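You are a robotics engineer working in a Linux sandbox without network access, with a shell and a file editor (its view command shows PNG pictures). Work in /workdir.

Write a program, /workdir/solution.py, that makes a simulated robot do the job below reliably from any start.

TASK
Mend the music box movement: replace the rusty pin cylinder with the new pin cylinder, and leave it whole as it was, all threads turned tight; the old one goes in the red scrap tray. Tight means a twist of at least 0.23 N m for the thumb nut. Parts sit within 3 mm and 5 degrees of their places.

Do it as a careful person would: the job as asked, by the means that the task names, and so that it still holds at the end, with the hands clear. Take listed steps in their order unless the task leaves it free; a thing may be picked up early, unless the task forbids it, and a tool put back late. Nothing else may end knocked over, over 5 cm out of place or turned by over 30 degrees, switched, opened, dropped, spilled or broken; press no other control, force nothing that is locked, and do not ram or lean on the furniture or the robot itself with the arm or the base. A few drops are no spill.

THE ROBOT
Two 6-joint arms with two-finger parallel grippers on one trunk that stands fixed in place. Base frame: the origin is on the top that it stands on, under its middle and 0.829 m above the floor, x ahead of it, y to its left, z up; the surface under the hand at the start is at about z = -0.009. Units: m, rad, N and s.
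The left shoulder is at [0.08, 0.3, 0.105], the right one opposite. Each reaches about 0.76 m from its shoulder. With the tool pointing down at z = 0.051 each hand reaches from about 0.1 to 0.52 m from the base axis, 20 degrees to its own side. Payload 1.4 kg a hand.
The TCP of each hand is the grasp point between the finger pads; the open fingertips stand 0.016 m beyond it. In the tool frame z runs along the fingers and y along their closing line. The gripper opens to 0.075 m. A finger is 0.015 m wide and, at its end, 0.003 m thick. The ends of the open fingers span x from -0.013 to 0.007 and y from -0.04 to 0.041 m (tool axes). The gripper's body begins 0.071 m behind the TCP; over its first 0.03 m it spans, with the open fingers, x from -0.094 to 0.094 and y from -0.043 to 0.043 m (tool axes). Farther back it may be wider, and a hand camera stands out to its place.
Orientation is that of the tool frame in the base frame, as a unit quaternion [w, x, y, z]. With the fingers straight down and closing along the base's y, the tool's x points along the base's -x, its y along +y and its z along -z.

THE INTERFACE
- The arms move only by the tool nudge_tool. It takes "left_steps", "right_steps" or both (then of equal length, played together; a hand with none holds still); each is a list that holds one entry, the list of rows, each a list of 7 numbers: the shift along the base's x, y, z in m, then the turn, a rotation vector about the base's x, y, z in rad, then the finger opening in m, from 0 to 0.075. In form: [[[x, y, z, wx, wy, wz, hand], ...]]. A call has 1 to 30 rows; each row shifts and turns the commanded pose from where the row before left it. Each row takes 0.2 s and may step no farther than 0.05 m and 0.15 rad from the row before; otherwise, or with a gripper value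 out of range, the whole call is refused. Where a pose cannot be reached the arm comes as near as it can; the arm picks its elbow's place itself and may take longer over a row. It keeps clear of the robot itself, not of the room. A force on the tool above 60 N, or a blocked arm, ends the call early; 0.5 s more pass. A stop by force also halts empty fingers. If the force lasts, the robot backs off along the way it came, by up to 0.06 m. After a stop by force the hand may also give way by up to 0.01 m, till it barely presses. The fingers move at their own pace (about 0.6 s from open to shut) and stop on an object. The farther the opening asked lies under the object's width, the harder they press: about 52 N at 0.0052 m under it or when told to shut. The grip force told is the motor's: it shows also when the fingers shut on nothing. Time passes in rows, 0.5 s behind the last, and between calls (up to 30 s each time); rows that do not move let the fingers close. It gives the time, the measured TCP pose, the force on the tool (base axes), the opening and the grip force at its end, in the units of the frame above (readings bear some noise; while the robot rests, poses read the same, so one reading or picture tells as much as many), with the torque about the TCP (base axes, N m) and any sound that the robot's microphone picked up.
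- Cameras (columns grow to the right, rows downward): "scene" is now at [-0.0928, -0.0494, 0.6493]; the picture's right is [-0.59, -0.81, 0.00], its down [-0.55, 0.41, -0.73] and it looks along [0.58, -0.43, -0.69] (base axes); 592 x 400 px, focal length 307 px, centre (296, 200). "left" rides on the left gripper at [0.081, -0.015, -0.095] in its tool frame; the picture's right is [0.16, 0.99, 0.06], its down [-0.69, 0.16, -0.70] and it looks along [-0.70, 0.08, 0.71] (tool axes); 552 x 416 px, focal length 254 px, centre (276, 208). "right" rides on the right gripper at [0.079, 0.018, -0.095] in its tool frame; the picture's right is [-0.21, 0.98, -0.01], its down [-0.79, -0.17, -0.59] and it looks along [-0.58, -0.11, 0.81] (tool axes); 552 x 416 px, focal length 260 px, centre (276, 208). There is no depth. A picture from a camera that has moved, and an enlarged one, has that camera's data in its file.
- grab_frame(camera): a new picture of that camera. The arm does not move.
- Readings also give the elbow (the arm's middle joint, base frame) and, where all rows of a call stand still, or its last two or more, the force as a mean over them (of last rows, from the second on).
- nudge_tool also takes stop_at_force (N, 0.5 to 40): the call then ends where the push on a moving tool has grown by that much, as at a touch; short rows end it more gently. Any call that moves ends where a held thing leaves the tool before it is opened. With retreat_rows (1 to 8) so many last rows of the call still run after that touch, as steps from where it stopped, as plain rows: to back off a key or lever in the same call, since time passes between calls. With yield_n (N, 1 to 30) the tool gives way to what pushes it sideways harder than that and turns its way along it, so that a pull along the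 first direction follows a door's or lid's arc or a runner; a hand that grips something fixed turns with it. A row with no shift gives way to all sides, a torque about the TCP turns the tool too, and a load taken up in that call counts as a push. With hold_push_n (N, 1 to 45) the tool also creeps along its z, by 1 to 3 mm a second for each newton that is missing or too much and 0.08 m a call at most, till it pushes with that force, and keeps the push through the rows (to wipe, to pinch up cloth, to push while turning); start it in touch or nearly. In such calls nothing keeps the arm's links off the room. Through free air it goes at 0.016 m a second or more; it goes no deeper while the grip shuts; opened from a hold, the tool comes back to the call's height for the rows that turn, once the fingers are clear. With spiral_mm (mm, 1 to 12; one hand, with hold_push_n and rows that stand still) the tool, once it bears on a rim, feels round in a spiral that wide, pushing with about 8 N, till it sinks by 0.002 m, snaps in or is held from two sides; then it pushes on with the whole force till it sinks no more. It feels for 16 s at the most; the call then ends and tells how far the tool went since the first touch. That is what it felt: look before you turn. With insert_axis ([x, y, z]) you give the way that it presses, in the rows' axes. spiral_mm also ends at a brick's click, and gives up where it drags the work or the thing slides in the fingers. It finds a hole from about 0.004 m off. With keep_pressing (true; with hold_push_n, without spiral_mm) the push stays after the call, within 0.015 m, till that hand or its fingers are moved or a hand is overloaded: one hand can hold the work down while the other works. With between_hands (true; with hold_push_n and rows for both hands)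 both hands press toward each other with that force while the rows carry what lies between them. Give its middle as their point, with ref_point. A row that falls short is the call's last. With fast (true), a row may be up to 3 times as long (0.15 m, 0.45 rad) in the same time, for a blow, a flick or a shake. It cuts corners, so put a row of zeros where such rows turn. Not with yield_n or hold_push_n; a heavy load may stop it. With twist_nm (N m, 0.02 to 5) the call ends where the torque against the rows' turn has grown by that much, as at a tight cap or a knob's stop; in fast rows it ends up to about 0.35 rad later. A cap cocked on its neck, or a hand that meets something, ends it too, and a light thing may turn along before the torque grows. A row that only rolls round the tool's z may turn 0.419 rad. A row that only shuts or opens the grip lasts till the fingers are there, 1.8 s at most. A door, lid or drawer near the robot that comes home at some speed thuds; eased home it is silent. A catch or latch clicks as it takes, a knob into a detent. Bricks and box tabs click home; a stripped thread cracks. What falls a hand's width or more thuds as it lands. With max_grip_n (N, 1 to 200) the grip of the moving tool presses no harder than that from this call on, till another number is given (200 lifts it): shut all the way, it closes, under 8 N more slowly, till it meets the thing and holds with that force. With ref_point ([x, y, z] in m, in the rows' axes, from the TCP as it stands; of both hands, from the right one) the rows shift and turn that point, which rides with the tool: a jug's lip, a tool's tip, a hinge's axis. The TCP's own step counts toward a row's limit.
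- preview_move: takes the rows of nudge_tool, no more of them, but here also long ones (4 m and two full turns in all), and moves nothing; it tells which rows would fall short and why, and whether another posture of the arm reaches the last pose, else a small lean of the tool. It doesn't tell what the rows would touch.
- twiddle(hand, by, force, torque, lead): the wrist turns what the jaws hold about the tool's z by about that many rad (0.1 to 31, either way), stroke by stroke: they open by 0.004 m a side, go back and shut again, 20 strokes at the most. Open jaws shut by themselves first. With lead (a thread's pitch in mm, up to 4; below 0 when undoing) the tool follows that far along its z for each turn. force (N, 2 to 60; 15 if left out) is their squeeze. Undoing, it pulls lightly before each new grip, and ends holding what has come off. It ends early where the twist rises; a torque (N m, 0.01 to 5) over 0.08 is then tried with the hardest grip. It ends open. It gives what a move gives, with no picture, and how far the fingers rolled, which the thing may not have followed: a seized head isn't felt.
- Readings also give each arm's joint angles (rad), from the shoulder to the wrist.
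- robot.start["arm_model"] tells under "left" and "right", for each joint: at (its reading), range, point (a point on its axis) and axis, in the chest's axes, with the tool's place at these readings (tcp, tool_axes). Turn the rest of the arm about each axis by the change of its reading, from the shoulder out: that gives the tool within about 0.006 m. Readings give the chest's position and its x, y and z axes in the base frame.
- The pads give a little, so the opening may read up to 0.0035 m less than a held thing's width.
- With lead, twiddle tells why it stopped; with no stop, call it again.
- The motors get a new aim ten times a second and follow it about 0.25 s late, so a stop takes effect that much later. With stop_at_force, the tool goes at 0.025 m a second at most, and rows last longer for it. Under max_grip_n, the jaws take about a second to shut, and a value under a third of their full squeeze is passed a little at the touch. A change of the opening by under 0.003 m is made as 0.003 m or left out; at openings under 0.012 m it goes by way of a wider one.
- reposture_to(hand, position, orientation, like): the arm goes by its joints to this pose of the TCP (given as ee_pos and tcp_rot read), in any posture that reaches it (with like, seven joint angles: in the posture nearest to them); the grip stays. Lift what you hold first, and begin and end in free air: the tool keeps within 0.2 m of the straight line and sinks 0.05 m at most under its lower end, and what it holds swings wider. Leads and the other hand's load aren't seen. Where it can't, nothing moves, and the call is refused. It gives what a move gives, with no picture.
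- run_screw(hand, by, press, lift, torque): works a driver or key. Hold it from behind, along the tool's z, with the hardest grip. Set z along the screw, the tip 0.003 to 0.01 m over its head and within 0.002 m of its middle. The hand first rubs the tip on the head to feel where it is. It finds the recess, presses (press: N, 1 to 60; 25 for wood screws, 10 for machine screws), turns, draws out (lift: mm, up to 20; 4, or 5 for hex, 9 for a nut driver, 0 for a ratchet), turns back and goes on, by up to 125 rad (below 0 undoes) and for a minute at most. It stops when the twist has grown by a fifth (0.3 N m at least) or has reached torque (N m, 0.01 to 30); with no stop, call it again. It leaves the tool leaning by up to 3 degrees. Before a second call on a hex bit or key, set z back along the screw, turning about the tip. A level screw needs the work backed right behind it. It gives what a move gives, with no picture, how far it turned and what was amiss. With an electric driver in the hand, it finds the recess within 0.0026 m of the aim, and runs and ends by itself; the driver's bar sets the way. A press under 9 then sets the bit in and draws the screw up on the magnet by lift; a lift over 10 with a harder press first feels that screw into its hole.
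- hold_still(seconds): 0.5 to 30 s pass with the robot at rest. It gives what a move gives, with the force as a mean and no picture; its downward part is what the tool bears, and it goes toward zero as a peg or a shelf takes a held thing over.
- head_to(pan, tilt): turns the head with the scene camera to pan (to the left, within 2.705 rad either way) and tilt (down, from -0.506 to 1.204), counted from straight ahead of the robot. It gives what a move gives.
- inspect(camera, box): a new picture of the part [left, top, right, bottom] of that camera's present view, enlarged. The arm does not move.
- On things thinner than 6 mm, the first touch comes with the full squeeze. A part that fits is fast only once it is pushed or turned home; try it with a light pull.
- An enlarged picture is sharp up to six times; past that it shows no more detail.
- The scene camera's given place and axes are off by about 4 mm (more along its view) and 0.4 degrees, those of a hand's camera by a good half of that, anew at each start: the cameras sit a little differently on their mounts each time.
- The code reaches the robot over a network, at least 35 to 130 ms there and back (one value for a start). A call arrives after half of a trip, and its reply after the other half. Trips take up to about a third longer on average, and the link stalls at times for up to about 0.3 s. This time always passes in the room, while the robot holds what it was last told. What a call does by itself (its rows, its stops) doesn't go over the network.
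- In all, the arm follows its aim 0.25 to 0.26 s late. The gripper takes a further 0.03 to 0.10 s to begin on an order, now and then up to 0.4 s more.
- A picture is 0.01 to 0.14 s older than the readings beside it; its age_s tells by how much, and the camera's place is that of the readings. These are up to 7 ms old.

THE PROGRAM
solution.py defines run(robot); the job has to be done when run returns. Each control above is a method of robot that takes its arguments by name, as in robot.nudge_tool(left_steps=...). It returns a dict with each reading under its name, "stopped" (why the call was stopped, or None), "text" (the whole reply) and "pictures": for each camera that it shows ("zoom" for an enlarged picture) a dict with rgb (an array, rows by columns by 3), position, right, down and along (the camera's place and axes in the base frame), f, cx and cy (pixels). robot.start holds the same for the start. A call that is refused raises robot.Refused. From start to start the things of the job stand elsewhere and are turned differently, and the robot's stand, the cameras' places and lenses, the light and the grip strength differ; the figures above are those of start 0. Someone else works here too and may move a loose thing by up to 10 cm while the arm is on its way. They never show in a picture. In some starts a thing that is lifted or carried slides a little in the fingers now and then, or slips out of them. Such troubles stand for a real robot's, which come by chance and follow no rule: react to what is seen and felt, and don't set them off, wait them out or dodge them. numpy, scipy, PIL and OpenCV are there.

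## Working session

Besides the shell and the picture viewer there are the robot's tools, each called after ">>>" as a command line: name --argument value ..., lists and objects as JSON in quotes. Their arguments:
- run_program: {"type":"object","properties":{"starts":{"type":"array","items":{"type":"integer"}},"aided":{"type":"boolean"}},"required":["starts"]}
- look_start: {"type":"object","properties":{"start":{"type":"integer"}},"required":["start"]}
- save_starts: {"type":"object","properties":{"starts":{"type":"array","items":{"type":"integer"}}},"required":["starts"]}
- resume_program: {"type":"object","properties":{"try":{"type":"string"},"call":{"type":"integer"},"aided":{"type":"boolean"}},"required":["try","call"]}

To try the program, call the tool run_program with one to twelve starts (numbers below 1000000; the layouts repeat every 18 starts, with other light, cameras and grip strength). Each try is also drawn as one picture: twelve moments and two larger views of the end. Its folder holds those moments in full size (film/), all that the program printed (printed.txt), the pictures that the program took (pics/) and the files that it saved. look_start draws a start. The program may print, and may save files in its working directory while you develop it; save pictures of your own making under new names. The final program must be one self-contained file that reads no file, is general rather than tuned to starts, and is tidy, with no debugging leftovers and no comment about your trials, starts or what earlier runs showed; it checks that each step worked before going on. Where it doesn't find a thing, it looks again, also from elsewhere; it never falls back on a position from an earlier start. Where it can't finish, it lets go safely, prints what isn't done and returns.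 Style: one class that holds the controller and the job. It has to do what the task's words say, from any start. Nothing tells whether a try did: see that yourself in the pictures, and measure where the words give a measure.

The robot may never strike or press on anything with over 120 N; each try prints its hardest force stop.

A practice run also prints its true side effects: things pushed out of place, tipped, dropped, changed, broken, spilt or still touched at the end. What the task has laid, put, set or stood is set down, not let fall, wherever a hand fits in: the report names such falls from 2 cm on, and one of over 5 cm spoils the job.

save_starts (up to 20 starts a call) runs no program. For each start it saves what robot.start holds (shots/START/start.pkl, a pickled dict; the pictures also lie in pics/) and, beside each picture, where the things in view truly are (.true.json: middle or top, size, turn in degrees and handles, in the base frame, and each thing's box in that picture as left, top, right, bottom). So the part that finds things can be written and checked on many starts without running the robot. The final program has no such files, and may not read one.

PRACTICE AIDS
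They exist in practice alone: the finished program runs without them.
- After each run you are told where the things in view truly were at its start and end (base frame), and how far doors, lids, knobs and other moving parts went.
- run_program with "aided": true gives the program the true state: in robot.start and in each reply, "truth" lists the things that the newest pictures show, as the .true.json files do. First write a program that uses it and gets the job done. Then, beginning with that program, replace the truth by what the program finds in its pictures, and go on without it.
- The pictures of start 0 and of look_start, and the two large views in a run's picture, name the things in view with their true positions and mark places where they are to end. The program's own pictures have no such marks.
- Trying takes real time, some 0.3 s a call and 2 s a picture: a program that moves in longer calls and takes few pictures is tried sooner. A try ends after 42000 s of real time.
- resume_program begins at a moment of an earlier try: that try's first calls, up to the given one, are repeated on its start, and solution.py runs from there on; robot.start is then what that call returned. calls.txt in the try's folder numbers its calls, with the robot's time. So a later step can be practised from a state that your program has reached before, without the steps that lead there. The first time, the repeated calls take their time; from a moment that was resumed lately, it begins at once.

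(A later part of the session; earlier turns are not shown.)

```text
truly, parts that move: hair dryer switch turns from 0 (shut) to 50 (open) degrees: -0 at the start, -0 to -0 on the way, -0 at the end; roller heater lid turns from 0 (shut) to 95 (open) degrees: -0 at the start, -0 to -0 on the way, -0 at the end; roller heater switch turns from 0 (shut) to 50 (open) degrees: -0 at the start, -0 to -0 on the way, -0 at the end; nail lamp button slides from 0 (shut) to 3 (open) mm: -0 at the start, -0 to -0 on the way, -0 at the end; wax heat dial turns from 0 (shut) to 140 (open) degrees: 0 at the start, 0 to 0 on the way, 0 at the end; cleaner start button slides from 0 (shut) to 3 (open) mm: -0 at the start, -0 to -0 on the way, -0 at the end; curling wand switch turns from 0 (shut) to 50 (open) degrees: -0 at the start, -0 to -0 on the way, -0 at the end
Trying again: the new cylinder is not where it was.
The rusty cylinder is in the tray, the new one and the keeper are in place, and the nuts are tight: 0.41 and 0.42 N m.

start 156: the program ran to its end; ended at 963 s after 506 calls; force stops 0; side effects: none; picture: runs/064_start156/film.png
truly, at the start (base frame, m): new pin cylinder middle [0.343, -0.371, 0.029], turned -95.0 degrees; bearing keeper middle [0.375, -0.146, 0.063], turned -99.0 degrees; thumb nut middle [0.376, -0.082, 0.064], turned -99.0 degrees; thumb nut middle [0.357, -0.207, 0.065], turned -14.0 degrees; rusty pin cylinder middle [0.366, -0.145, 0.049], turned -99.0 degrees; red scrap tray top [0.247, -0.359, 0.009], turned -95.0 degrees; hair dryer switch middle [0.389, 0.261, 0.045], turned to -0.0 degrees (shut 0.0, open 50.0); hot roller middle [0.402, 0.317, 0.028], turned 85.0 degrees; hair dryer middle [0.369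, 0.23, 0.034], turned -95.0 degrees; nail lamp button middle [0.533, -0.292, 0.107], slid to -0.0 (shut 0.0, open 0.003); repair board middle [0.306, -0.246, 0.015], turned -95.0 degrees; nail lamp middle [0.518, -0.235, 0.05], turned -95.0 degrees; roller heater lid middle [0.556, 0.198, 0.099], turned to -0.0 degrees (shut 0.0, open 95.0); music box movement middle [0.361, -0.144, 0.037], turned -99.0 degrees; red scrap tray middle [0.247, -0.359, 0.013], turned -95.0 degrees; roller heater switch middle [0.48, 0.129, 0.026], turned to -0.0 degrees (shut 0.0, open 50.0)
truly, at the end (base frame, m): new pin cylinder middle [0.365, -0.145, 0.049], turned -99.0 degrees; bearing keeper middle [0.374, -0.146, 0.063], turned -100.0 degrees; thumb nut middle [0.376, -0.083, 0.064], turned 114.0 degrees; thumb nut middle [0.355, -0.208, 0.064], turned 10.0 degrees; rusty pin cylinder middle [0.25, -0.358, 0.022], turned 86.0 degrees; red scrap tray top [0.246, -0.359, 0.009], turned -95.0 degrees; hair dryer switch middle [0.389, 0.261, 0.045], turned to -0.0 degrees (shut 0.0, open 50.0); hot roller middle [0.402, 0.317, 0.028], turned 85.0 degrees; hair dryer middle [0.369, 0.23, 0.034], turned -95.0 degrees; repair board middle [0.305, -0.246, 0.015], turned -95.0 degrees; red scrap tray middle [0.247, -0.359, 0.013], turned -95.0 degrees; roller heater lid middle [0.556, 0.198, 0.099], turned to -0.0 degrees (shut 0.0, open 95.0); music box movement middle [0.36, -0.144, 0.037], turned -100.0 degrees; roller heater switch middle [0.48, 0.129, 0.026], turned to -0.0 degrees (shut 0.0, open 50.0); roller heater middle [0.557, 0.198, 0.033], turned -95.0 degrees; nail lamp button middle [0.533, -0.292, 0.107], slid to -0.0 (shut 0.0, open 0.003)
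truly, parts that move: hair dryer switch turns from 0 (shut) to 50 (open) degrees: -0 at the start, -0 to -0 on the way, -0 at the end; nail lamp button slides from 0 (shut) to 3 (open) mm: -0 at the start, -0 to -0 on the way, -0 at the end; roller heater lid turns from 0 (shut) to 95 (open) degrees: -0 at the start, -0 to -0 on the way, -0 at the end; roller heater switch turns from 0 (shut) to 50 (open) degrees: -0 at the start, -0 to -0 on the way, -0 at the end; wax heat dial turns from 0 (shut) to 140 (open) degrees: 0 at the start, 0 to 0 on the way, 0 at the end; ultrasonic cleaner lid turns from 0 (shut) to 100 (open) degrees: -0 at the start, -0 to -0 on the way, -0 at the end; curling wand switch turns from 0 (shut) to 50 (open) degrees: -0 at the start, -0 to -0 on the way, -0 at the end
The rusty cylinder is in the tray, the new one and the keeper are in place, and the nuts are tight: 0.53 and 0.49 N m.

start 157: the program ran to its end; ended at 977 s after 473 calls; force stops 0; side effects: none; picture: runs/064_start157/film.png
truly, at the start (base frame, m): new pin cylinder middle [0.299, -0.428, 0.024], turned -97.0 degrees; bearing keeper middle [0.326, -0.235, 0.056], turned -97.0 degrees; thumb nut middle [0.325, -0.173, 0.057], turned -97.0 degrees; thumb nut middle [0.31, -0.294, 0.058], turned 51.0 degrees; rusty pin cylinder middle [0.317, -0.234, 0.043], turned -97.0 degrees; hair dryer switch middle [0.371, 0.197, 0.042], turned to -0.0 degrees (shut 0.0, open 50.0); hot roller middle [0.386, 0.253, 0.024], turned 83.0 degrees; nail lamp button middle [0.493, -0.361, 0.103], slid to -0.0 (shut 0.0, open 0.003); hair dryer middle [0.35, 0.167, 0.03], turned -97.0 degrees; nail lamp middle [0.48, -0.304, 0.047], turned -97.0 degrees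; music box movement middle [0.312, -0.233, 0.032], turned -97.0 degrees; cleaner start button middle [0.471, 0.332, 0.019], slid to -0.0 (shut 0.0, open 0.003); roller heater lid middle [0.535, 0.127, 0.096], turned to -0.0 degrees (shut 0.0, open 95.0); repair board middle [0.268, -0.307, 0.011], turned -97.0 degrees; roller heater switch middle [0.457, 0.062, 0.022], turned to -0.0 degrees (shut 0.0, open 50.0); roller heater middle [0.536, 0.127, 0.029], turned -97.0 degrees
truly, at the end (base frame, m): new pin cylinder middle [0.308, -0.226, 0.043], turned -108.0 degrees; bearing keeper middle [0.316, -0.229, 0.056], turned -108.0 degrees; thumb nut middle [0.326, -0.168, 0.057], turned -141.0 degrees; thumb nut middle [0.288, -0.284, 0.057], turned 153.0 degrees; rusty pin cylinder middle [0.211, -0.411, 0.017], turned 83.0 degrees; red scrap tray top [0.207, -0.412, 0.005], turned -98.0 degrees; hair dryer switch middle [0.371, 0.197, 0.042], turned to -0.0 degrees (shut 0.0, open 50.0); hot roller middle [0.386, 0.253, 0.024], turned 83.0 degrees; hair dryer middle [0.35, 0.167, 0.03], turned -97.0 degrees; music box movement middle [0.302, -0.224, 0.032], turned -108.0 degrees; repair board middle [0.268, -0.307, 0.011], turned -98.0 degrees; cleaner start button middle [0.471, 0.332, 0.019], slid to -0.0 (shut 0.0, open 0.003); roller heater lid middle [0.535, 0.127, 0.096], turned to -0.0 degrees (shut 0.0, open 95.0); nail lamp button middle [0.493, -0.361, 0.103], slid to -0.0 (shut 0.0, open 0.003); roller heater switch middle [0.457, 0.062, 0.022], turned to -0.0 degrees (shut 0.0, open 50.0); roller heater middle [0.536, 0.127, 0.029], turned -97.0 degrees
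truly, parts that move: hair dryer switch turns from 0 (shut) to 50 (open) degrees: -0 at the start, -0 to -0 on the way, -0 at the end; nail lamp button slides from 0 (shut) to 3 (open) mm: -0 at the start, -0 to -0 on the way, -0 at the end; cleaner start button slides from 0 (shut) to 3 (open) mm: -0 at the start, -0 to -0 on the way, -0 at the end; roller heater lid turns from 0 (shut) to 95 (open) degrees: -0 at the start, -0 to -0 on the way, -0 at the end; roller heater switch turns from 0 (shut) to 50 (open) degrees: -0 at the start, -0 to -0 on the way, -0 at the end; wax heat dial turns from 0 (shut) to 140 (open) degrees: 0 at the start, 0 to 0 on the way, 0 at the end; ultrasonic cleaner lid turns from 0 (shut) to 100 (open) degrees: -0 at the start, -0 to -0 on the way, -0 at the end; curling wand switch turns from 0 (shut) to 50 (open) degrees: -0 at the start, -0 to -0 on the way, -0 at the end
The rusty cylinder is in the tray, the new one and the keeper are in place, and the nuts are tight: 0.53 and 0.52 N m.

start 158: the program ran to its end; ended at 956 s after 488 calls; force stops 0; side effects: none; picture: runs/064_start158/film.png
truly, at the start (base frame, m): new pin cylinder middle [0.392, -0.378, 0.032], turned -86.0 degrees; bearing keeper middle [0.388, -0.157, 0.067], turned -88.0 degrees; thumb nut middle [0.377, -0.092, 0.068], turned -175.0 degrees; thumb nut middle [0.381, -0.223, 0.068], turned -88.0 degrees; rusty pin cylinder middle [0.379, -0.157, 0.052], turned -88.0 degrees; red scrap tray top [0.292, -0.381, 0.012], turned -86.0 degrees; hair dryer switch middle [0.34, 0.257, 0.047], turned to -0.0 degrees (shut 0.0, open 50.0); hot roller middle [0.344, 0.315, 0.03], turned 94.0 degrees; repair board middle [0.334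, -0.257, 0.018], turned -86.0 degrees; roller heater lid middle [0.514, 0.22, 0.101], turned to -0.0 degrees (shut 0.0, open 95.0); hair dryer middle [0.325, 0.223, 0.036], turned -86.0 degrees; cleaner start button middle [0.412, 0.409, 0.025], slid to -0.0 (shut 0.0, open 0.003); roller heater middle [0.515, 0.22, 0.035], turned -86.0 degrees; nail lamp button middle [0.565, -0.268, 0.109], slid to -0.0 (shut 0.0, open 0.003); music box movement middle [0.374, -0.157, 0.04], turned -88.0 degrees; red scrap tray middle [0.292, -0.381, 0.016], turned -86.0 degrees
truly, at the end (base frame, m): new pin cylinder middle [0.379, -0.159, 0.052], turned -89.0 degrees; bearing keeper middle [0.389, -0.159, 0.067], turned -89.0 degrees; thumb nut middle [0.378, -0.093, 0.068], turned -147.0 degrees; thumb nut middle [0.38, -0.224, 0.068], turned -31.0 degrees; rusty pin cylinder middle [0.293, -0.381, 0.025], turned 94.0 degrees; red scrap tray top [0.292, -0.381, 0.012], turned -86.0 degrees; hot roller middle [0.344, 0.315, 0.03], turned 94.0 degrees; roller heater lid middle [0.514, 0.22, 0.101], turned to -0.0 degrees (shut 0.0, open 95.0); hair dryer middle [0.325, 0.223, 0.036], turned -86.0 degrees; repair board middle [0.334, -0.257, 0.018], turned -86.0 degrees; cleaner start button middle [0.412, 0.409, 0.025], slid to -0.0 (shut 0.0, open 0.003); red scrap tray middle [0.292, -0.381, 0.016], turned -86.0 degrees; roller heater middle [0.515, 0.22, 0.035], turned -86.0 degrees; hair dryer cord middle [0.554, 0.369, 0.055]; roller heater switch middle [0.449, 0.141, 0.028], turned to -0.0 degrees (shut 0.0, open 50.0); ultrasonic cleaner lid middle [0.481, 0.464, 0.099], turned to -0.0 degrees (shut 0.0, open 100.0)
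truly, parts that move: hair dryer switch turns from 0 (shut) to 50 (open) degrees: -0 at the start, -0 to -0 on the way, -0 at the end; roller heater lid turns from 0 (shut) to 95 (open) degrees: -0 at the start, -0 to -0 on the way, -0 at the end; cleaner start button slides from 0 (shut) to 3 (open) mm: -0 at the start, -0 to -0 on the way, -0 at the end; nail lamp button slides from 0 (shut) to 3 (open) mm: -0 at the start, -0 to -0 on the way, -0 at the end; wax heat dial turns from 0 (shut) to 140 (open) degrees: 0 at the start, 0 to 0 on the way, 0 at the end; roller heater switch turns from 0 (shut) to 50 (open) degrees: -0 at the start, -0 to -0 on the way, -0 at the end; ultrasonic cleaner lid turns from 0 (shut) to 100 (open) degrees: -0 at the start, -0 to -0 on the way, -0 at the end; curling wand switch turns from 0 (shut) to 50 (open) degrees: -0 at the start, -0 to -0 on the way, -0 at the end
Trying again: the far side nut is not where it was.
The rusty cylinder is in the tray, the new one and the keeper are in place, and the nuts are tight: 0.46 and 0.52 N m.

start 160: the program ran to its end; ended at 1336 s after 704 calls; force stops 0; side effects: none; picture: runs/064_start160/film.png
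truly, at the start (base frame, m): new pin cylinder middle [0.42, -0.215, 0.025], turned -79.0 degrees; bearing keeper middle [0.387, -0.003, 0.058], turned -86.0 degrees; thumb nut middle [0.373, 0.057, 0.06], turned -60.0 degrees; thumb nut middle [0.383, -0.065, 0.059], turned 19.0 degrees; rusty pin cylinder middle [0.378, -0.004, 0.045], turned -86.0 degrees; red scrap tray top [0.328, -0.23, 0.007], turned -79.0 degrees; roller heater switch middle [0.415, 0.3, 0.023], turned to -0.0 degrees (shut 0.0, open 50.0); roller heater lid middle [0.469, 0.387, 0.097], turned to -0.0 degrees (shut 0.0, open 95.0); curling wand switch middle [0.366, -0.392, 0.04], turned to -0.0 degrees (shut 0.0, open 50.0); red scrap tray middle [0.328, -0.23, 0.01], turned -79.0 degrees; roller heater middle [0.47, 0.387, 0.03], turned -79.0 degrees; hair dryer switch middle [0.292, 0.401, 0.043], turned to -0.0 degrees (shut 0.0, open 50.0); wax heat dial middle [0.417, 0.147, 0.035], turned to 0.0 degrees (shut 0.0, open 140.0); wax warmer middle [0.503, 0.164, 0.033], turned -79.0 degrees; hair dryer middle [0.281, 0.366, 0.031], turned -79.0 degrees; rechargeable cell middle [0.497, -0.4, 0.004], turned -75.0 degrees
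truly, at the end (base frame, m): new pin cylinder middle [0.377, -0.001, 0.045], turned -86.0 degrees; bearing keeper middle [0.386, 0.001, 0.058], turned -86.0 degrees; thumb nut middle [0.373, 0.061, 0.059], turned -162.0 degrees; thumb nut middle [0.382, -0.061, 0.059], turned -46.0 degrees; rusty pin cylinder middle [0.327, -0.23, 0.019], turned -79.0 degrees; red scrap tray top [0.328, -0.229, 0.007], turned -79.0 degrees; roller heater switch middle [0.415, 0.3, 0.023], turned to -0.0 degrees (shut 0.0, open 50.0); hair dryer switch middle [0.292, 0.401, 0.043], turned to -0.0 degrees (shut 0.0, open 50.0); red scrap tray middle [0.328, -0.229, 0.01], turned -79.0 degrees; curling wand switch middle [0.366, -0.392, 0.04], turned to -0.0 degrees (shut 0.0, open 50.0); hair dryer middle [0.281, 0.366, 0.031], turned -79.0 degrees; roller heater lid middle [0.469, 0.387, 0.097], turned to -0.0 degrees (shut 0.0, open 95.0); wax heat dial middle [0.417, 0.147, 0.035], turned to 0.0 degrees (shut 0.0, open 140.0); hot roller middle [0.288, 0.459, 0.025], turned 101.0 degrees; roller heater middle [0.47, 0.387, 0.03], turned -79.0 degrees; curling wand middle [0.39, -0.489, 0.014], turned -79.0 degrees
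truly, parts that move: roller heater switch turns from 0 (shut) to 50 (open) degrees: -0 at the start, -0 to -0 on the way, -0 at the end; roller heater lid turns from 0 (shut) to 95 (open) degrees: -0 at the start, -0 to -0 on the way, -0 at the end; curling wand switch turns from 0 (shut) to 50 (open) degrees: -0 at the start, -0 to -0 on the way, -0 at the end; hair dryer switch turns from 0 (shut) to 50 (open) degrees: -0 at the start, -0 to -0 on the way, -0 at the end; wax heat dial turns from 0 (shut) to 140 (open) degrees: 0 at the start, 0 to 0 on the way, 0 at the end; nail lamp button slides from 0 (shut) to 3 (open) mm: -0 at the start, -0 to -0 on the way, -0 at the end; sprung minus contact slides from 0 (shut) to 4 (open) mm: -0 at the start, -0 to -0 on the way, -0 at the end
Trying again: the key side nut does not go into its seat.
The rusty cylinder is in the tray, the new one and the keeper are in place, and the nuts are tight: 0.47 and 0.48 N m.

start 162: the program ran to its end; ended at 1113 s after 574 calls; force stops 0; side effects: none; picture: runs/064_start162/film.png
truly, at the start (base frame, m): new pin cylinder middle [0.328, -0.382, 0.022], turned -93.0 degrees; bearing keeper middle [0.32, -0.17, 0.056], turned -82.0 degrees; thumb nut middle [0.302, -0.108, 0.058], turned 149.0 degrees; thumb nut middle [0.32, -0.234, 0.057], turned -82.0 degrees; rusty pin cylinder middle [0.311, -0.171, 0.042], turned -82.0 degrees; hair dryer switch middle [0.348, 0.252, 0.038], turned to -0.0 degrees (shut 0.0, open 50.0); hot roller middle [0.358, 0.309, 0.021], turned 87.0 degrees; nail lamp button middle [0.514, -0.295, 0.1], slid to -0.0 (shut 0.0, open 0.003); hair dryer middle [0.329, 0.22, 0.026], turned -93.0 degrees; cleaner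 start button middle [0.437, 0.395, 0.016], slid to -0.0 (shut 0.0, open 0.003); nail lamp middle [0.497, -0.239, 0.043], turned -93.0 degrees; roller heater lid middle [0.517, 0.196, 0.092], turned to -0.0 degrees (shut 0.0, open 95.0); repair board middle [0.286, -0.258, 0.008], turned -93.0 degrees; music box movement middle [0.305, -0.172, 0.03], turned -82.0 degrees; ultrasonic cleaner lid middle [0.511, 0.441, 0.09], turned to -0.0 degrees (shut 0.0, open 100.0); roller heater middle [0.518, 0.196, 0.026], turned -93.0 degrees
truly, at the end (base frame, m): new pin cylinder middle [0.313, -0.14, 0.042], turned -77.0 degrees; bearing keeper middle [0.322, -0.139, 0.056], turned -77.0 degrees; thumb nut middle [0.299, -0.079, 0.057], turned -58.0 degrees; thumb nut middle [0.22, -0.274, 0.005], turned 128.0 degrees; rusty pin cylinder middle [0.237, -0.357, 0.015], turned 93.0 degrees; red scrap tray top [0.227, -0.363, 0.002], turned -86.0 degrees; hair dryer switch middle [0.348, 0.252, 0.038], turned to -0.0 degrees (shut 0.0, open 50.0); hot roller middle [0.358, 0.309, 0.021], turned 87.0 degrees; hair dryer middle [0.329, 0.22, 0.026], turned -93.0 degrees; repair board middle [0.297, -0.231, 0.008], turned -88.0 degrees; cleaner start button middle [0.437, 0.395, 0.016], slid to -0.0 (shut 0.0, open 0.003); roller heater lid middle [0.517, 0.196, 0.092], turned to -0.0 degrees (shut 0.0, open 95.0); red scrap tray middle [0.227, -0.363, 0.006], turned -86.0 degrees; ultrasonic cleaner lid middle [0.511, 0.441, 0.09], turned to -0.0 degrees (shut 0.0, open 100.0); roller heater middle [0.518, 0.196, 0.026], turned -93.0 degrees; music box movement middle [0.308, -0.142, 0.03], turned -77.0 degrees
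truly, parts that move: hair dryer switch turns from 0 (shut) to 50 (open) degrees: -0 at the start, -0 to -0 on the way, -0 at the end; nail lamp button slides from 0 (shut) to 3 (open) mm: -0 at the start, -0 to -0 on the way, -0 at the end; cleaner start button slides from 0 (shut) to 3 (open) mm: -0 at the start, -0 to -0 on the way, -0 at the end; roller heater lid turns from 0 (shut) to 95 (open) degrees: -0 at the start, -0 to -0 on the way, -0 at the end; ultrasonic cleaner lid turns from 0 (shut) to 100 (open) degrees: -0 at the start, -0 to -0 on the way, -0 at the end; wax heat dial turns from 0 (shut) to 140 (open) degrees: 0 at the start, 0 to 0 on the way, 0 at the end; curling wand switch turns from 0 (shut) to 50 (open) degrees: -0 at the start, -0 to -0 on the way, -0 at the end; roller heater switch turns from 0 (shut) to 50 (open) degrees: -0 at the start, -0 to -0 on the way, -0 at the end
Trying again: the key side nut slipped out of the fingers.
Trying again: the far side nut is not where it was.
Trying again: the far side nut is not where it was.
Trying again: the key side nut is not where it was.
Trying again: the fingers do not get round the key side nut.
Trying again: the fingers do not get round the key side nut.
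Trying again: the fingers do not get round the key side nut.
Trying again: the fingers do not get round the key side nut.
Trying again: the key side nut is not where it was.
Trying again: the key side nut is not where it was.
Trying again: the key side nut is not where it was.
Stopped because every try with the key side nut failed. Not done: screw on the key side nut, check on the rusty cylinder, look over the movement.
```

```bash
cd /workdir && ls runs | tail -15 && ls runs/064_start162 runs/064_start162/film && cat runs/064_start162/printed.txt && wc -l runs/064_start162/calls.txt && wc -l src/*.py
```

```text
062_start147
062_start148
063_start144
064_start149
064_start150
064_start151
064_start152
064_start153
064_start154
064_start155
064_start156
064_start157
064_start158
064_start160
064_start162
runs/064_start162:
calls.txt
film
film.png
pics
printed.txt
solution.py

runs/064_start162/film:
00_0s.png
01_35s.png
02_84s.png
03_116s.png
04_174s.png
05_256s.png
06_360s.png
07_502s.png
08_698s.png
09_823s.png
10_969s.png
11_1113s.png
Trying again: the key side nut slipped out of the fingers.
Trying again: the far side nut is not where it was.
Trying again: the far side nut is not where it was.
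Trying again: the key side nut is not where it was.
Trying again: the fingers do not get round the key side nut.
Trying again: the fingers do not get round the key side nut.
Trying again: the fingers do not get round the key side nut.
Trying again: the fingers do not get round the key side nut.
Trying again: the key side nut is not where it was.
Trying again: the key side nut is not where it was.
Trying again: the key side nut is not where it was.
Stopped because every try with the key side nut failed. Not done: screw on the key side nut, check on the rusty cylinder, look over the movement.
574 runs/064_start162/calls.txt
  459 src/a_geom.py
   54 src/b_parts.py
  509 src/c_job.py
  673 src/d_job.py
  133 src/x_core.py
    9 src/y_setup.py
   80 src/z_dev.py
 1917 total
```

```bash
cd /workdir && cat src/d_job.py
```

```text
    def over(self, name, points):
        """Whether all these points lie over the board, the tray or the movement."""
        base, local = self.shape(name)[0]["corners"], carry(inverse(self.frame(name)), points)
        return np.all(((base.min(0) < local) & (local < base.max(0)))[..., :2])

    def behind(self, point):
        """Whether a place is among the things behind the board."""
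        return carry(inverse(self.frame("board")), point)[0] > AROUND[0]["corners"][:, 0].min()

    def ground(self, point):
        """The height of the tray's floor, the mat or the table at this place."""
        return self.mat + (0.003 if self.over("tray", point) else 0 if self.over("board", point) else -0.0075)

    def likely_places(self, name, view):
        """Where the view shows something like this part lying on the mat, in the tray or beside the board."""
        beside = lattice(0.14, 0.24, 0.01)
        beside = beside[np.any(np.abs(beside) > (0.11, 0.2, 1), 1)]
        mat, beside = (carry(self.frame("board"), points) for points in (lattice(0.08, 0.17), beside))
        grounds = [mat[clearance(mat[:, None], [(self.tray, self.frame("tray"))]) > 0.005], beside,
                   carry(self.frame("tray"), lattice(0.03, 0.06))]
        middle = np.r_[self.frame("hand")[:2, 3], self.mat + self.stance(name)[2, 3]]
        yaws = [0] if name in NUTS else np.arange(48) * np.pi / 24
        known = self.screens(name) + [(self.shape("board")[2:], self.frame("board"))]
        places = standing_out(view, self.shape(name), middle, yaws, known, grounds)
        heights = [middle[2] + self.ground(place[:3, 3]) - self.mat for place in places]
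        return [pose(on_level(view, project(view, place[:3, 3]), z), place) for place, z in zip(places, heights)]

    def own_colour(self, name, view):
        """Whether a cylinder shows its own colour and not the other's: brass is yellower and shinier than rust."""
        if name not in CYLINDERS:
            return True
        barrel = carry(self.frame(name), lattice(0.008, 0.024, 0.004))
        barrel = barrel[shown(view, barrel, self.screens(name))]
        if not len(barrel):
            return False
        red, leaf, blue = np.float32(pick(view["rgb"], project(view, barrel))).T
        hue, shine = np.median((leaf - blue) / np.maximum(red - blue, 5)), np.percentile(leaf - blue, 90)
        return (hue * shine > 28) == (name == "new cylinder")

    def look_for(self, name, *where):
        """A new picture in which the edges of all other things are discounted."""
        view = self.look(*where)
        discount(view, self.bodies(name), self.screens(name))
        return view

    def sighting(self, name, view):
        """A part's pose as noted, and how surely the view shows it there. It has to rest on something."""
        shape, frame = self.shape(name), self.frame(name)
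        points = carry(frame, skin(shape))
        gap = min(points[:, 2].min() - self.ground(frame[:3, 3]), clearance(points, self.bodies(name)))
        possible = abs(gap) < 0.012 and not self.behind(frame[:3, 3])
        return frame, own_support(view, shape, frame, self.screens(name)) * possible * self.own_colour(name, view)

    def confirm(self, name, sightings):
        """Takes a close look at the best of these sightings."""
        for frame, support in sorted(sightings, key=second, reverse=True)[:2]:
            self.note(name, frame)
            self.log('sighting', frame[:3, 3] * 1000, 'tilt %d %.2f' % (np.degrees(np.arccos(frame[2, 2])), support))  # DEV
            if support > SEEN - 0.1:
                self.hover(frame)
                if self.sighting(name, self.tell_ends(name))[1] > SEEN:
                    return True
        return False

    def lying_level(self, name, view, places):
        """Sightings of a part that lies level at any of these places, or in the cradle."""
        if name in CYLINDERS:
            places = [place @ flat(0, end) for end in (0, np.pi)
                      for place in (*places, self.frame("board") @ pose(CRADLE * self.scale))]
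        for place in places:
            self.note(name, place)
            if self.measure(name, view, shift=0.004, lean=0.03, yaw=0.1):
                yield self.sighting(name, view)

    def lying_anyhow(self, name, place):
        """Sightings of a part near a place, however it has fallen there, and also on top of the movement."""
        shape, reach = self.shape(name), 0.045
        heights = [self.ground(place)]
        if clearance(np.array([[*place[:2], self.mat]]), [(self.shape("movement"), self.frame("movement"))]) < reach:
            heights += [self.mat + 0.021, self.mat + 0.042]
        spots = [(*place[:2], height) for height in heights]
        self.hover(pose(place))
        view, others = self.look_for(name, spots, reach + 0.01 + 0.6 * PARTS[name].end), self.screens(name)
        for spin in TUMBLES[name]:
            stance, count = self.stance(name, (*spin, 0)), 1 + 15 * np.sin(spin[1]) if name in NUTS else 90
            guesses = [flat(spot, yaw) @ stance for spot in spots for yaw in np.arange(0, 6.28, 6.29 / round(count))]
            for start in search(view, shape, guesses, reach, others[-1:], 8):
                self.note(name, fit([view], shape, start, np.repeat([0.006, 0.15], 3), others, (8, 5, 5, 3, 2))[0])
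                yield self.sighting(name, view)

    def find(self, name):
        """Looks for a part that is not where it was: at its seat, in the cradle, and wherever it may lie."""
        self.arm.opening, last = 0.07, self.frame(name)
        with suppress(RuntimeError):
            view = self.overlook()
            self.note(name, self.seat(name, PARTS[name].loose / 2), "movement")
            if self.own_colour(name, view) and self.measure(name, lean=0.03) > SEEN + 0.05:
                return
        self.note(name, last, "room")
        tried, on_top = [], carry(self.frame("movement") @ pose((-0.01, 0, 0)), lattice(0.025, 0.05, 0.05))
        for _ in self.lookouts(name):
            view = self.look_for(name)
            self.spot_tray(view)
            places = self.likely_places(name, view)
            if self.confirm(name, self.lying_level(name, view, places)):
                return
            places = [*(frame[:3, 3] for frame in (last, *places)), *on_top]
            for place in sorted(places, key=lambda place: length(place[:2] - last[:2, 3])):
                if all(length(place[:2] - other[:2]) > 0.025 for other in tried) and not self.behind(place):
                    tried.append(place)
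                    if self.confirm(name, self.lying_anyhow(name, place)):
                        return
        raise RuntimeError(f"the {name} is not in sight")

    def see(self, name, view=None, **leeway):
        if not self.measure(name, view, **leeway):
            raise LookupError(f"the {name} is not where it was")

    def tell_ends(self, name):
        """Makes sure which way round a part lies: a cylinder's gear, a nut's collar, the keeper's knob."""
        shape, frame = self.shape(name), self.frame(name)
        view, others = self.look_for(name, corners(shape, frame)), self.screens(name)
        middle = shape[0]["corners"].mean(0)
        guesses = [frame @ pose(middle, turn(spin)) @ pose(-middle) for spin in ((0, 0, 0), *FLIPS[name])]
        fits = [best_fit(view, shape, [guess, *search(view, shape, [guess], 0.01, others, 3, False)],
                         np.repeat([0.004, 0.08], 3), others) for guess in guesses]
        least = 0.55 if name == "keeper" else 0  # the knob's edges have to show clearly; a collar's are faint
        merits = [(support - least) * len(outline(view, shape, found, others)[0]) for found, support in fits]
        self.note(name, fits[np.argmax(merits)][0])
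        f, s = self.sighting(name, view); self.log('ends', [(round(f[1], 2), len(outline(view, shape, f[0], others)[0])) for f in fits], f[:3, 3] * 1000, 'tilt %d own %.2f' % (np.degrees(np.arccos(f[2, 2])), s))  # DEV
        return view

    # ------------------------------------------------------------ planning

    def width(self, name):
        return PARTS[name].width * self.scale

    def opening(self, name):
        return self.width(name) + 0.014

    def grip(self, name, yaw, along=0.0, lean=0.0):
        """The hand's pose in a part's axes."""
        handle = pose(PARTS[name].handle * self.scale + (0, along, 0), hand_down(yaw) @ turn((0, -lean, 0)))
        return handle @ pose(PARTS[name].deep * self.scale * UP - TIPS)

    def pinches(self, frame, leans):
        """The ways to hold the overturned keeper by its raised bar, at best by the bar's two faces."""
        for lean, side, yaw in product(leans, SIDES, SIDES):
            bar = pose(BAR * (1, side, 1) * self.scale, turn((0, lean, 0)) @ hand_down(yaw * np.pi / 2))
            if (frame @ bar)[2, 2] < -np.cos(LEAN + 0.13):
                yield abs(wrap(lean - np.pi / 2)), bar @ pose(0.005 * UP - TIPS)

    def grips(self, name, leans):
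        """The ways to hold a part as it lies, each with how awkward it is, the handiest first."""
        frame, alongs = self.level(name), [0]
        if name in CYLINDERS:
            yaws, alongs = [(0, side * np.pi / 2) for side in SIDES], (0, 0.008, -0.008, 0.016)
        else:
            handy = self.bearing(frame) - yaw_of(frame) if name in NUTS else 0
            yaws = [(0.3 * abs(yaw), handy + yaw) for yaw in np.arange(-8, 8) * np.pi / 8]
            if abs(frame[2, 2]) < 0.99:
                yaws += [(0, np.arctan2(frame[2, 1], frame[2, 0]) + end) for end in (0, np.pi)]
        ways = [(cost + 10 * abs(along) + 0.8 * abs(lean), self.grip(name, yaw, along, lean))
                for cost, yaw in yaws for along in alongs for lean in leans]
        ways = [(cost + 2 * abs(askew), grip) for cost, grip in ways for _, askew, upright, _ in [(frame @ grip)[2]]
                if abs(askew) < 0.4 and upright < -np.cos(LEAN)]
        if name == "keeper" and frame[2, 2] < -0.5:
            ways = self.pinches(frame, leans)
        return sorted(ways, key=lambda way: way[0])

    def best_arm(self, plan, name):
        """Goes on with the arm for which a plan has the most merit, and gives that arm's plan."""
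        present, merits = self.arm, {}
        for side, self.arm in self.arms.items():
            merits[side] = plan(name)[0] * (1.5 if self.arm is present else 1)
        self.arm = present
        self.log('merits', name, merits)  # DEV
        if max(merits.values()) <= 0:
            return None
        self.use(max(merits, key=merits.get))
        return plan(name)[1]

    def plan_sweep(self, name):
        """The widest run of headings through which the hand can turn a nut on its stud: its width and its ends."""
        top = self.seat(name, PARTS[name].way_in[0] - 0.003) @ self.grip(name, 0)
        runs = groupby(self.bearing(top) + np.linspace(-1.95, 1.95, 27),
                       lambda yaw: self.reaches(pose(top[:3, 3], hand_down(yaw))))
        widest = max((list(run) for reached, run in runs if reached), key=len, default=[0])
        return widest[-1] - widest[0], (widest[0], widest[-1])

    def plan_grip(self, name, targets=(), leans=np.arange(-18, 18) * np.pi / 18):
        """The grip with room for the hand from which it can bring a part to one of the targets: its merit, and it."""
        frame, bodies, best = self.level(name), self.obstacles(name), (0, None)
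        plate = [(self.shape(name)[:1] + self.shape(name)[2:], frame)] if name == "keeper" else []
        hand = skin(fingers(self.opening(name)) + fingers(self.width(name), True) + CAMERA)
        for cost, grip in self.grips(name, leans):
            if 1.5 * np.exp(-cost) <= best[0]:
                break
            goal = frame @ grip
            gap = min(clearance(carry(goal, hand), bodies), clearance(carry(goal, hand), plate) + 0.002)
            roll = max(abs(self.roll(goal)), min((abs(self.roll(t @ grip)) for t in targets), default=0))
            cost += max(roll - 1.6, 0) + sum(length(between(goal, other) * np.repeat([30, 1], 3)) < 0.6
                                             for other in self.blocked)
            merit = (min(gap / 0.005, 1) + 0.5) * np.exp(-cost)
            if merit > best[0] and self.reaches(shifted(goal, PARTS[name].way_in[0] * UP)) and (
                    not targets or any(self.reaches(target @ grip) for target in targets)):
                best = merit, grip
        return best

    def plan_fitting(self, name):
        """Like plan_grip, for a part that is to go to its seat or into the tray."""
        if name in NUTS:
            merit, grip = self.plan_grip(name, leans=[0])
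            return merit * self.plan_sweep(name)[0], grip if merit > 0.5 else None
        targets = self.in_tray(name, 0.005) if name == "rusty cylinder" else [self.seat(name, PARTS[name].way_in[0])]
        return self.plan_grip(name, targets, [0, 0.2])

    def in_tray(self, name, aside):
        """The ways for a cylinder to lie in the tray, so far to either side of its middle."""
        return [self.frame("tray") @ flat((side * aside, 0, 0.003), end) @ self.stance(name)
                for side in SIDES for end in (0, np.pi)]

    def clutter(self, view):
        """Points of the mat that the view shows covered by something unknown."""
        mat = carry(self.frame("board"), lattice(0.08, 0.17) * self.scale)
        pixels = project(view, mat)
        covered = within(view, pixels) & (pick(cv2.blur(np.float32(green(view["rgb"])), (17, 17)), pixels) < 0.03)
        known = self.screens("board") + self.obstacles()
        return mat[covered & ~hidden(mat, view["camera"][:3, 3], known) & (clearance(mat[:, None], known) > 0.006)]

    def righted(self, name, grip):
        """The most upright stance in which the hand can put a part down. The keeper then tips over from its ends."""
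        pivot = np.array([0, 1, 0]) if name == "keeper" else grip[:3, 1]
        lean = np.arctan2(np.cross(grip[:3, 2], pivot)[2], -grip[2, 2])
        most = 0.5 if name == "keeper" and abs(lean) > LEAN else LEAN
        return self.stance(name, (lean - np.clip(lean, -most, most)) * pivot)

    def parking(self, name, grip, clutter):
        """The nearest place on the board's front with room for a part and the hand."""
        board, bodies, stance = self.frame("board"), self.obstacles(name, *self.held()), self.righted(name, grip)
        if name in NUTS and self.holder("keeper") == "movement":
            bodies.append((self.shape("keeper"), self.parking("keeper", self.grip("keeper", 0), clutter)))
        rim = corners(self.shape("board"), np.eye(4)).max(0)[:2] + 0.014 * (name == "keeper")
        outlines = (skin(placed(self.shape(name), stance) + placed(self.shape(name), self.stance(name)), 0.01),
                    carry(stance @ grip, skin(fingers(self.opening(name)) + CAMERA, 0.015)))
        handy = np.array([yaw_of(self.frame("movement")), yaw_of(board)])
        if name in CYLINDERS:
            handy = self.bearing(board) + np.array([0, np.pi])
< truncated lines 250-363 >
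...ame):
        """Lowers a part into its seat, and looks whether all of it went in."""
        way_in = PARTS[name].way_in
        for upper, lower in zip(way_in, way_in[1:]):
            self.glide(lower - upper)
            self.sight()
            self.see_held(name)
            ends = carry(inverse(self.seat(name)) @ self.frame(name), np.outer(SIDES, (0, PARTS[name].end, 0)))
            self.log('SINK', ends[0] * 1000, ends[1] * 1000)  # DEV
            highest = max(lower + 5 * MM, 3 * MM, 1.6 * PARTS[name].loose)
            if ends[:, 2].max() > highest or length(ends[:, :2].mean(0)) > 3 * MM:
                return False
        return True

    def insert(self, name, yaw=0.0):
        """Puts the held part into its seat. Where it strikes the rim, the next try allows for how the hand drifted."""
        over, drift = PARTS[name].way_in[0], np.zeros(2)
        self.travel(self.hand_for(name, self.seat(name) @ flat((0, 0, over + 0.012), yaw)))
        for spot in 0.9 * MM * np.array([(0, 0), (0, 0), (-1, 0), (0, -1), (0, 1), (1, 0), (0, 0)]):
            self.line_up(name, flat((*spot - drift, over), yaw))
            if self.sinks(name):
                return
            drift = np.clip(drift + 0.6 * ((inverse(self.seat(name)) @ self.frame(name))[:2, 3] - spot), -0.002, 0.002)
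            self.glide(self.ease()[2] + over - self.height(name))
        raise LookupError(f"the {name} does not go into its seat")

    def sits(self, name, view=None):
        """Looks whether a part is in its seat."""
        if not self.measure(name, view or self.sight(), lean=0.03):
            return False
        shift, lean = np.split(self.misfit(name, self.seat(name)), 2)
        self.log('SITS', shift * 1000, np.degrees(lean))  # DEV
        return length(shift) < 2.5 * MM and length(lean) < 0.07

    # ------------------------------------------------------------ the threads

    def rolls(self, angle, step=0.41):
        """Rows that turn the hand about the upright through its fingertips."""
        aim = self.frame("aim") @ pose(TIPS)
        aims = [self.as_read(shifted(aim, 0, spin * UP) @ pose(-TIPS))
                for spin in np.linspace(0, angle, 1 + int(np.ceil(abs(angle) / step)))]
        return [between(a, b) for a, b in zip(aims, aims[1:])]

    def sweep(self, name):
        """Goes on with the arm that turns a nut on its stud best, and gives the headings between which it does."""
        return self.need(self.best_arm(self.plan_sweep, name), f"no hand can turn the {name}")

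    def nut_grip(self, name, heading):
        return self.grip(name, heading - yaw_of(self.frame(name)))

    def stroke(self, name, start, end, slow=False, **options):
        """Turns a nut from one heading of the hand to another, pressing the movement onto the mat, and comes back open.

        Gives the twist at the end, or None if it was stopped.
        """
        miss = rise(0.004)
        if self.arm.opening:
            miss = self.close_in(name, self.nut_grip(name, start), 2 * MM)
            self.play([0, {"push": 12}], max_grip_n=40)
        origin = self.frame("aim")
        if self.play(self.rolls(end - start, 0.145 if slow else 0.41), fast=not slow, **options):
            self.play([rise(0.002), self.opening(name)])
            return None
        twist, onward = self.reading("moment")[2], rise((end - start) * PITCH) + 0.7 * miss
        self.play([{"push": 0}, onward, self.opening(name), *self.rolls(start - end), *self.quiver(origin)], fast=True)
        return twist

    def bear_down(self, name, heading, push):
        """Grips a nut hard and presses the movement onto the mat, so that it does not turn along."""
        self.close_in(name, self.nut_grip(name, heading), 1.2 * MM)
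        self.play([0, *({"push": push * third / 3} for third in (1, 2, 3))], max_grip_n=200)

    def let_up(self, name):
        """Takes the twist off a nut, then the push, and opens the fingers."""
        untwist = self.ease() * np.r_[0, 0, 0, UP]
        self.play([untwist, {"push": self.arm.push / 2}, {"push": 0}, REST, self.opening(name)], fast=True)

    def screwed_down(self, name):
        return self.height(name) < 0.45 * PARTS[name].loose

    def run_up(self, name, first, last):
        """Unscrews a nut and takes hold of it. Tells whether it ran freely all the way."""
        self.reach(name, self.nut_grip(name, first))
        angle = np.clip(PARTS[name].loose + 2 * MM - self.height(name), MM, 7 * MM) / PITCH
        if self.screwed_down(name):
            self.bear_down(name, first, 25)
            self.play(self.rolls(0.8, 0.1))
            self.let_up(name)
            self.play(self.rolls(-0.8), fast=True)
        for _ in range(int(np.ceil(angle / (last - first)))):
            if self.stroke(name, first, last, twist_nm=0.22) is None:
                return False
        self.close_in(name, self.nut_grip(name, first))
        self.play([0, {"push": 12}], max_grip_n=40)
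        if self.play(self.rolls(0.42, 0.145), twist_nm=0.18) or self.screwed_down(name):
            self.let_up(name)
            return False
        return True

    def twist_off(self, name, angle):
        """Lifts the held nut as it turns it on. Tells whether it came off its stud, else it puts it back."""
        self.play([{"push": 0}, rise(-0.003), *self.rolls(0.45 * angle), rise(0.003)], fast=True)
        self.note(name, self.frame(name), "hand")
        rolls = self.rolls(0.55 * angle, 0.25)
        self.play(np.add(rolls, rise(0.015 / len(rolls))), fast=True)
        standing = self.sight(lean=0.03)
        self.see_held(name)
        if standing and self.height(name) > PARTS[name].loose + 0.004:
            return True
        if not self.touch_down(0.032):
            return bool(self.overlook())
        self.let_go(name, "movement")
        return False

    def undo(self, name):
        """Takes a nut off its stud. Where it catches at the thread's start, a turn the other way frees it."""
        first, last = self.sweep(name)
        for _ in range(6):
            if not self.run_up(name, first, last):
                self.stroke(name, min(first + 2, last), first, True, twist_nm=0.15)
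            elif self.twist_off(name, last - first - 0.42):
                return
        raise RuntimeError(f"the {name} does not come off")

    def run_down(self, name, first, last):
        """Screws a nut down till it bears or binds. Gives the twist that turning it freely took."""
        left, twists, stops = min(self.height(name), PARTS[name].loose) / PITCH, [0.08], 0
        while left > -6 * np.pi and stops < 2:
            left -= last - first
            twist = self.stroke(name, last, first, left < 3, twist_nm=0.15)
            if twist is not None:
                twists.append(twist)
                continue
            stops += 1
            self.settle(self.level(name) @ self.nut_grip(name, min(last, (first + last) / 2 + 0.5)))
            self.see(name, self.sight())
            if self.screwed_down(name):
                break
        return np.median(twists)

    def wrench(self, name, heading, push, idle):
        """Turns a nut on in small steps. Gives the twist that it took, and whether the fingers slid down it."""
        self.bear_down(name, heading, push)
        twists, top, slid = [0, 0], self.arm.read[2, 3], False
        while len(twists) < 8 and np.mean(twists[-2:]) < TWIST and not slid:
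            self.play(self.rolls(-0.07))
            twists.append(self.reading("moment")[2] - idle)
            slid = top - self.arm.read[2, 3] > 1.7 * MM
        self.let_up(name)
        self.log('TWISTS', push, np.round(twists[2:], 2).tolist(), round(idle, 2), 'slid' * int(slid))  # DEV
        if not self.sight(lean=0.03):
            self.overlook()
            self.reach(name, self.nut_grip(name, heading))
        return np.convolve(twists, [0.5, 0.5]).max(), slid

    def tighten(self, name, heading, idle):
        """Goes on till a nut has taken the wanted twist twice, or all that the fingers can give. Gives that twist.

        The hand presses harder where the movement turns along, and less where the fingers slip on the nut. It leaves
        off where the nut turns out to be running freely still.
        """
        push, peaks, yaws = 26, [0], [yaw_of(self.frame("movement"))]
        for attempt in range(9):
            peak, slid = self.wrench(name, heading - 0.18 * (attempt % 3), push, idle)
            yaws.append(yaw_of(self.frame("movement")))
            turned = wrap(yaws[0] - yaws[-1])
            if wrap(yaws[-2] - yaws[-1]) > 0.03:
                push = min(push + 7, 33)
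            elif slid or peak < min(peaks[-1] + 0.02, TWIST):
                push = max(push - 8, 10)
            peaks.append(peak)
            tight = min(peaks[-2:]) > TWIST or peak > TIGHT and (attempt > 3 or turned > 0.12)
            free = attempt and not slid and max(peaks) < FREE
            if tight or free or turned > 0.3:
                break
        return max(peaks)

    # ------------------------------------------------------------ the steps

    def take_off(self, name):
        if name in NUTS and self.holder(name) == "movement":
            self.undo(name)
        else:
            self.pick_up(name, self.best_arm(self.plan_grip, name))
        self.park(name)

    def lay_aside(self, name):
        """Takes a part off, unless it has come to lie out of the way already."""
        if clearance(carry(self.frame(name), skin(self.shape(name))), self.obstacles(name, *NUTS)) < 0.003:
            self.take_off(name)

    def scrapped(self, name):
        """Looks whether a cylinder lies in the tray."""
        self.arm.opening = 0.07
        self.find_tray()
        return (self.over("tray", self.frame(name)[:3, 3]) and self.measure(name, shift=0.004, lean=0.03, yaw=0.05)
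                and self.over("tray", carry(self.frame(name), np.outer(SIDES, (0, 0.05 * self.scale, 0)))))

    def scrap(self, name):
        self.fetch(name)
        self.find_tray()
        places = [(place, abs(self.roll(self.hand_for(name, place))) + 50 * aside) for aside in (0, 0.005, 0.01)
                  for place in self.in_tray(name, aside) if self.reaches(self.hand_for(name, place))]
        if not places:
            raise LookupError("this grip does not serve at the scrap tray")
        self.set_down(name, min(places, key=second)[0])
        if not self.scrapped(name):
            raise LookupError(f"the {name} is not in the tray")

    def check_on(self, name):
        if not self.scrapped(name):
            self.scrap(name)

    def fetch(self, name):
        """Picks a part up in a grip that serves where it is to go. It may have to be laid down differently first."""
        if name == "new cylinder":
            self.arm.opening = 0.07
            self.hover(self.frame(name))
            self.see(name, shift=0.004, lean=0.02, yaw=0.05)
            self.tell_ends(name)
        for _ in range(3):
            grip = self.best_arm(self.plan_fitting, name)
            if grip is not None:
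                break
            self.take_off(name)
        self.pick_up(name, grip)

    def put_in(self, name):
        if self.holder(name) == "movement" and self.sits(name):
            return
        self.fetch(name)
        self.insert(name)
        self.let_go(name, "movement")
        if not self.sits(name):
            raise LookupError(f"the {name} does not sit right")

    def screw_on(self, name):
        if self.holder(name) == "movement":
            self.reach(name, self.nut_grip(name, self.sweep(name)[1]))
        else:
            self.fetch(name)
        for _ in range(5):
            first, last = self.plan_sweep(name)[1]
            if self.held():
                self.insert(name, last - yaw_of(self.frame("movement")))
                self.note(name, self.level(name), "movement")
            idle = self.run_down(name, first, last)
            if not self.screwed_down(name):
                self.undo(name)
                continue
            self.twists[name] = self.tighten(name, min(last, (first + last) / 2 + 0.9), idle)
            if self.twists[name] > FREE:
                return
        raise RuntimeError(f"the {name} does not run down its thread")

    def look_over(self, name):
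        self.arm.opening = 0.07
        view = self.overlook()
        for piece in ("new cylinder", "keeper", *NUTS):
            self.need(self.sits(piece, view), f"the {piece} does not seem to sit right in the {name}")
        for nut, twist in self.twists.items():
            self.need(twist > TIGHT, f"the {nut} took a twist of only {twist:.2f} N m and may not be tight")

    def carry_out(self, step, name):
        """Does a step. Where that goes wrong, lays its part down or finds it, and begins the step anew."""
        for attempt in range(8):
            try:
                if self.held():
                    self.park(name)
                elif attempt:
                    self.find(name)
                return step(name)
            except LookupError as trouble:
                print(f"Trying again: {trouble}.")
                self.log('TROUBLE', traceback.format_exc(limit=-3))  # DEV
        raise RuntimeError(f"every try with the {name} failed")

    def withdraw(self):
        """Sets down what is still held and takes the hand clear."""
        with suppress(Exception):
            for name in self.held():
                self.park(name)
        with suppress(LookupError):
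            for name in self.held():
                self.touch_down(0.15)
                self.let_go(name, "room")
        self.play([self.ease(), max(self.arm.opening, 0.04)], fast=True)
        self.travel(self.arm.home)

    def work(self):
        steps = [*((self.lay_aside, name) for name in (*NUTS, "keeper")), (self.scrap, "rusty cylinder"),
                 (self.put_in, "new cylinder"), (self.put_in, "keeper"),
                 *((self.screw_on, name) for name in reversed(NUTS)),
                 (self.check_on, "rusty cylinder"), (self.look_over, "movement")]
        steps = steps[self.done:self.until]  # DEV
        try:
            if not self.things:  # DEV
                self.survey()  # DEV1
            while steps:
                self.mark(*steps[0])  # DEV
                self.carry_out(*steps[0])
                del steps[0]
                self.done += 1  # DEV
            print("The rusty cylinder is in the tray, the new one and the keeper are in place, and the nuts are tight:",
                  " and ".join(f"{twist:.2f}" for twist in self.twists.values()), "N m.")
        except Exception as trouble:
            left = ", ".join(f"{step.__name__.replace('_', ' ')} the {name}" for step, name in steps)
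            print(f"Stopped because {trouble}. Not done: {left}.")
            self.log('TROUBLE', traceback.format_exc(limit=-3))  # DEV
        if self.until is None:  # DEV
            self.withdraw()  # DEV1
```

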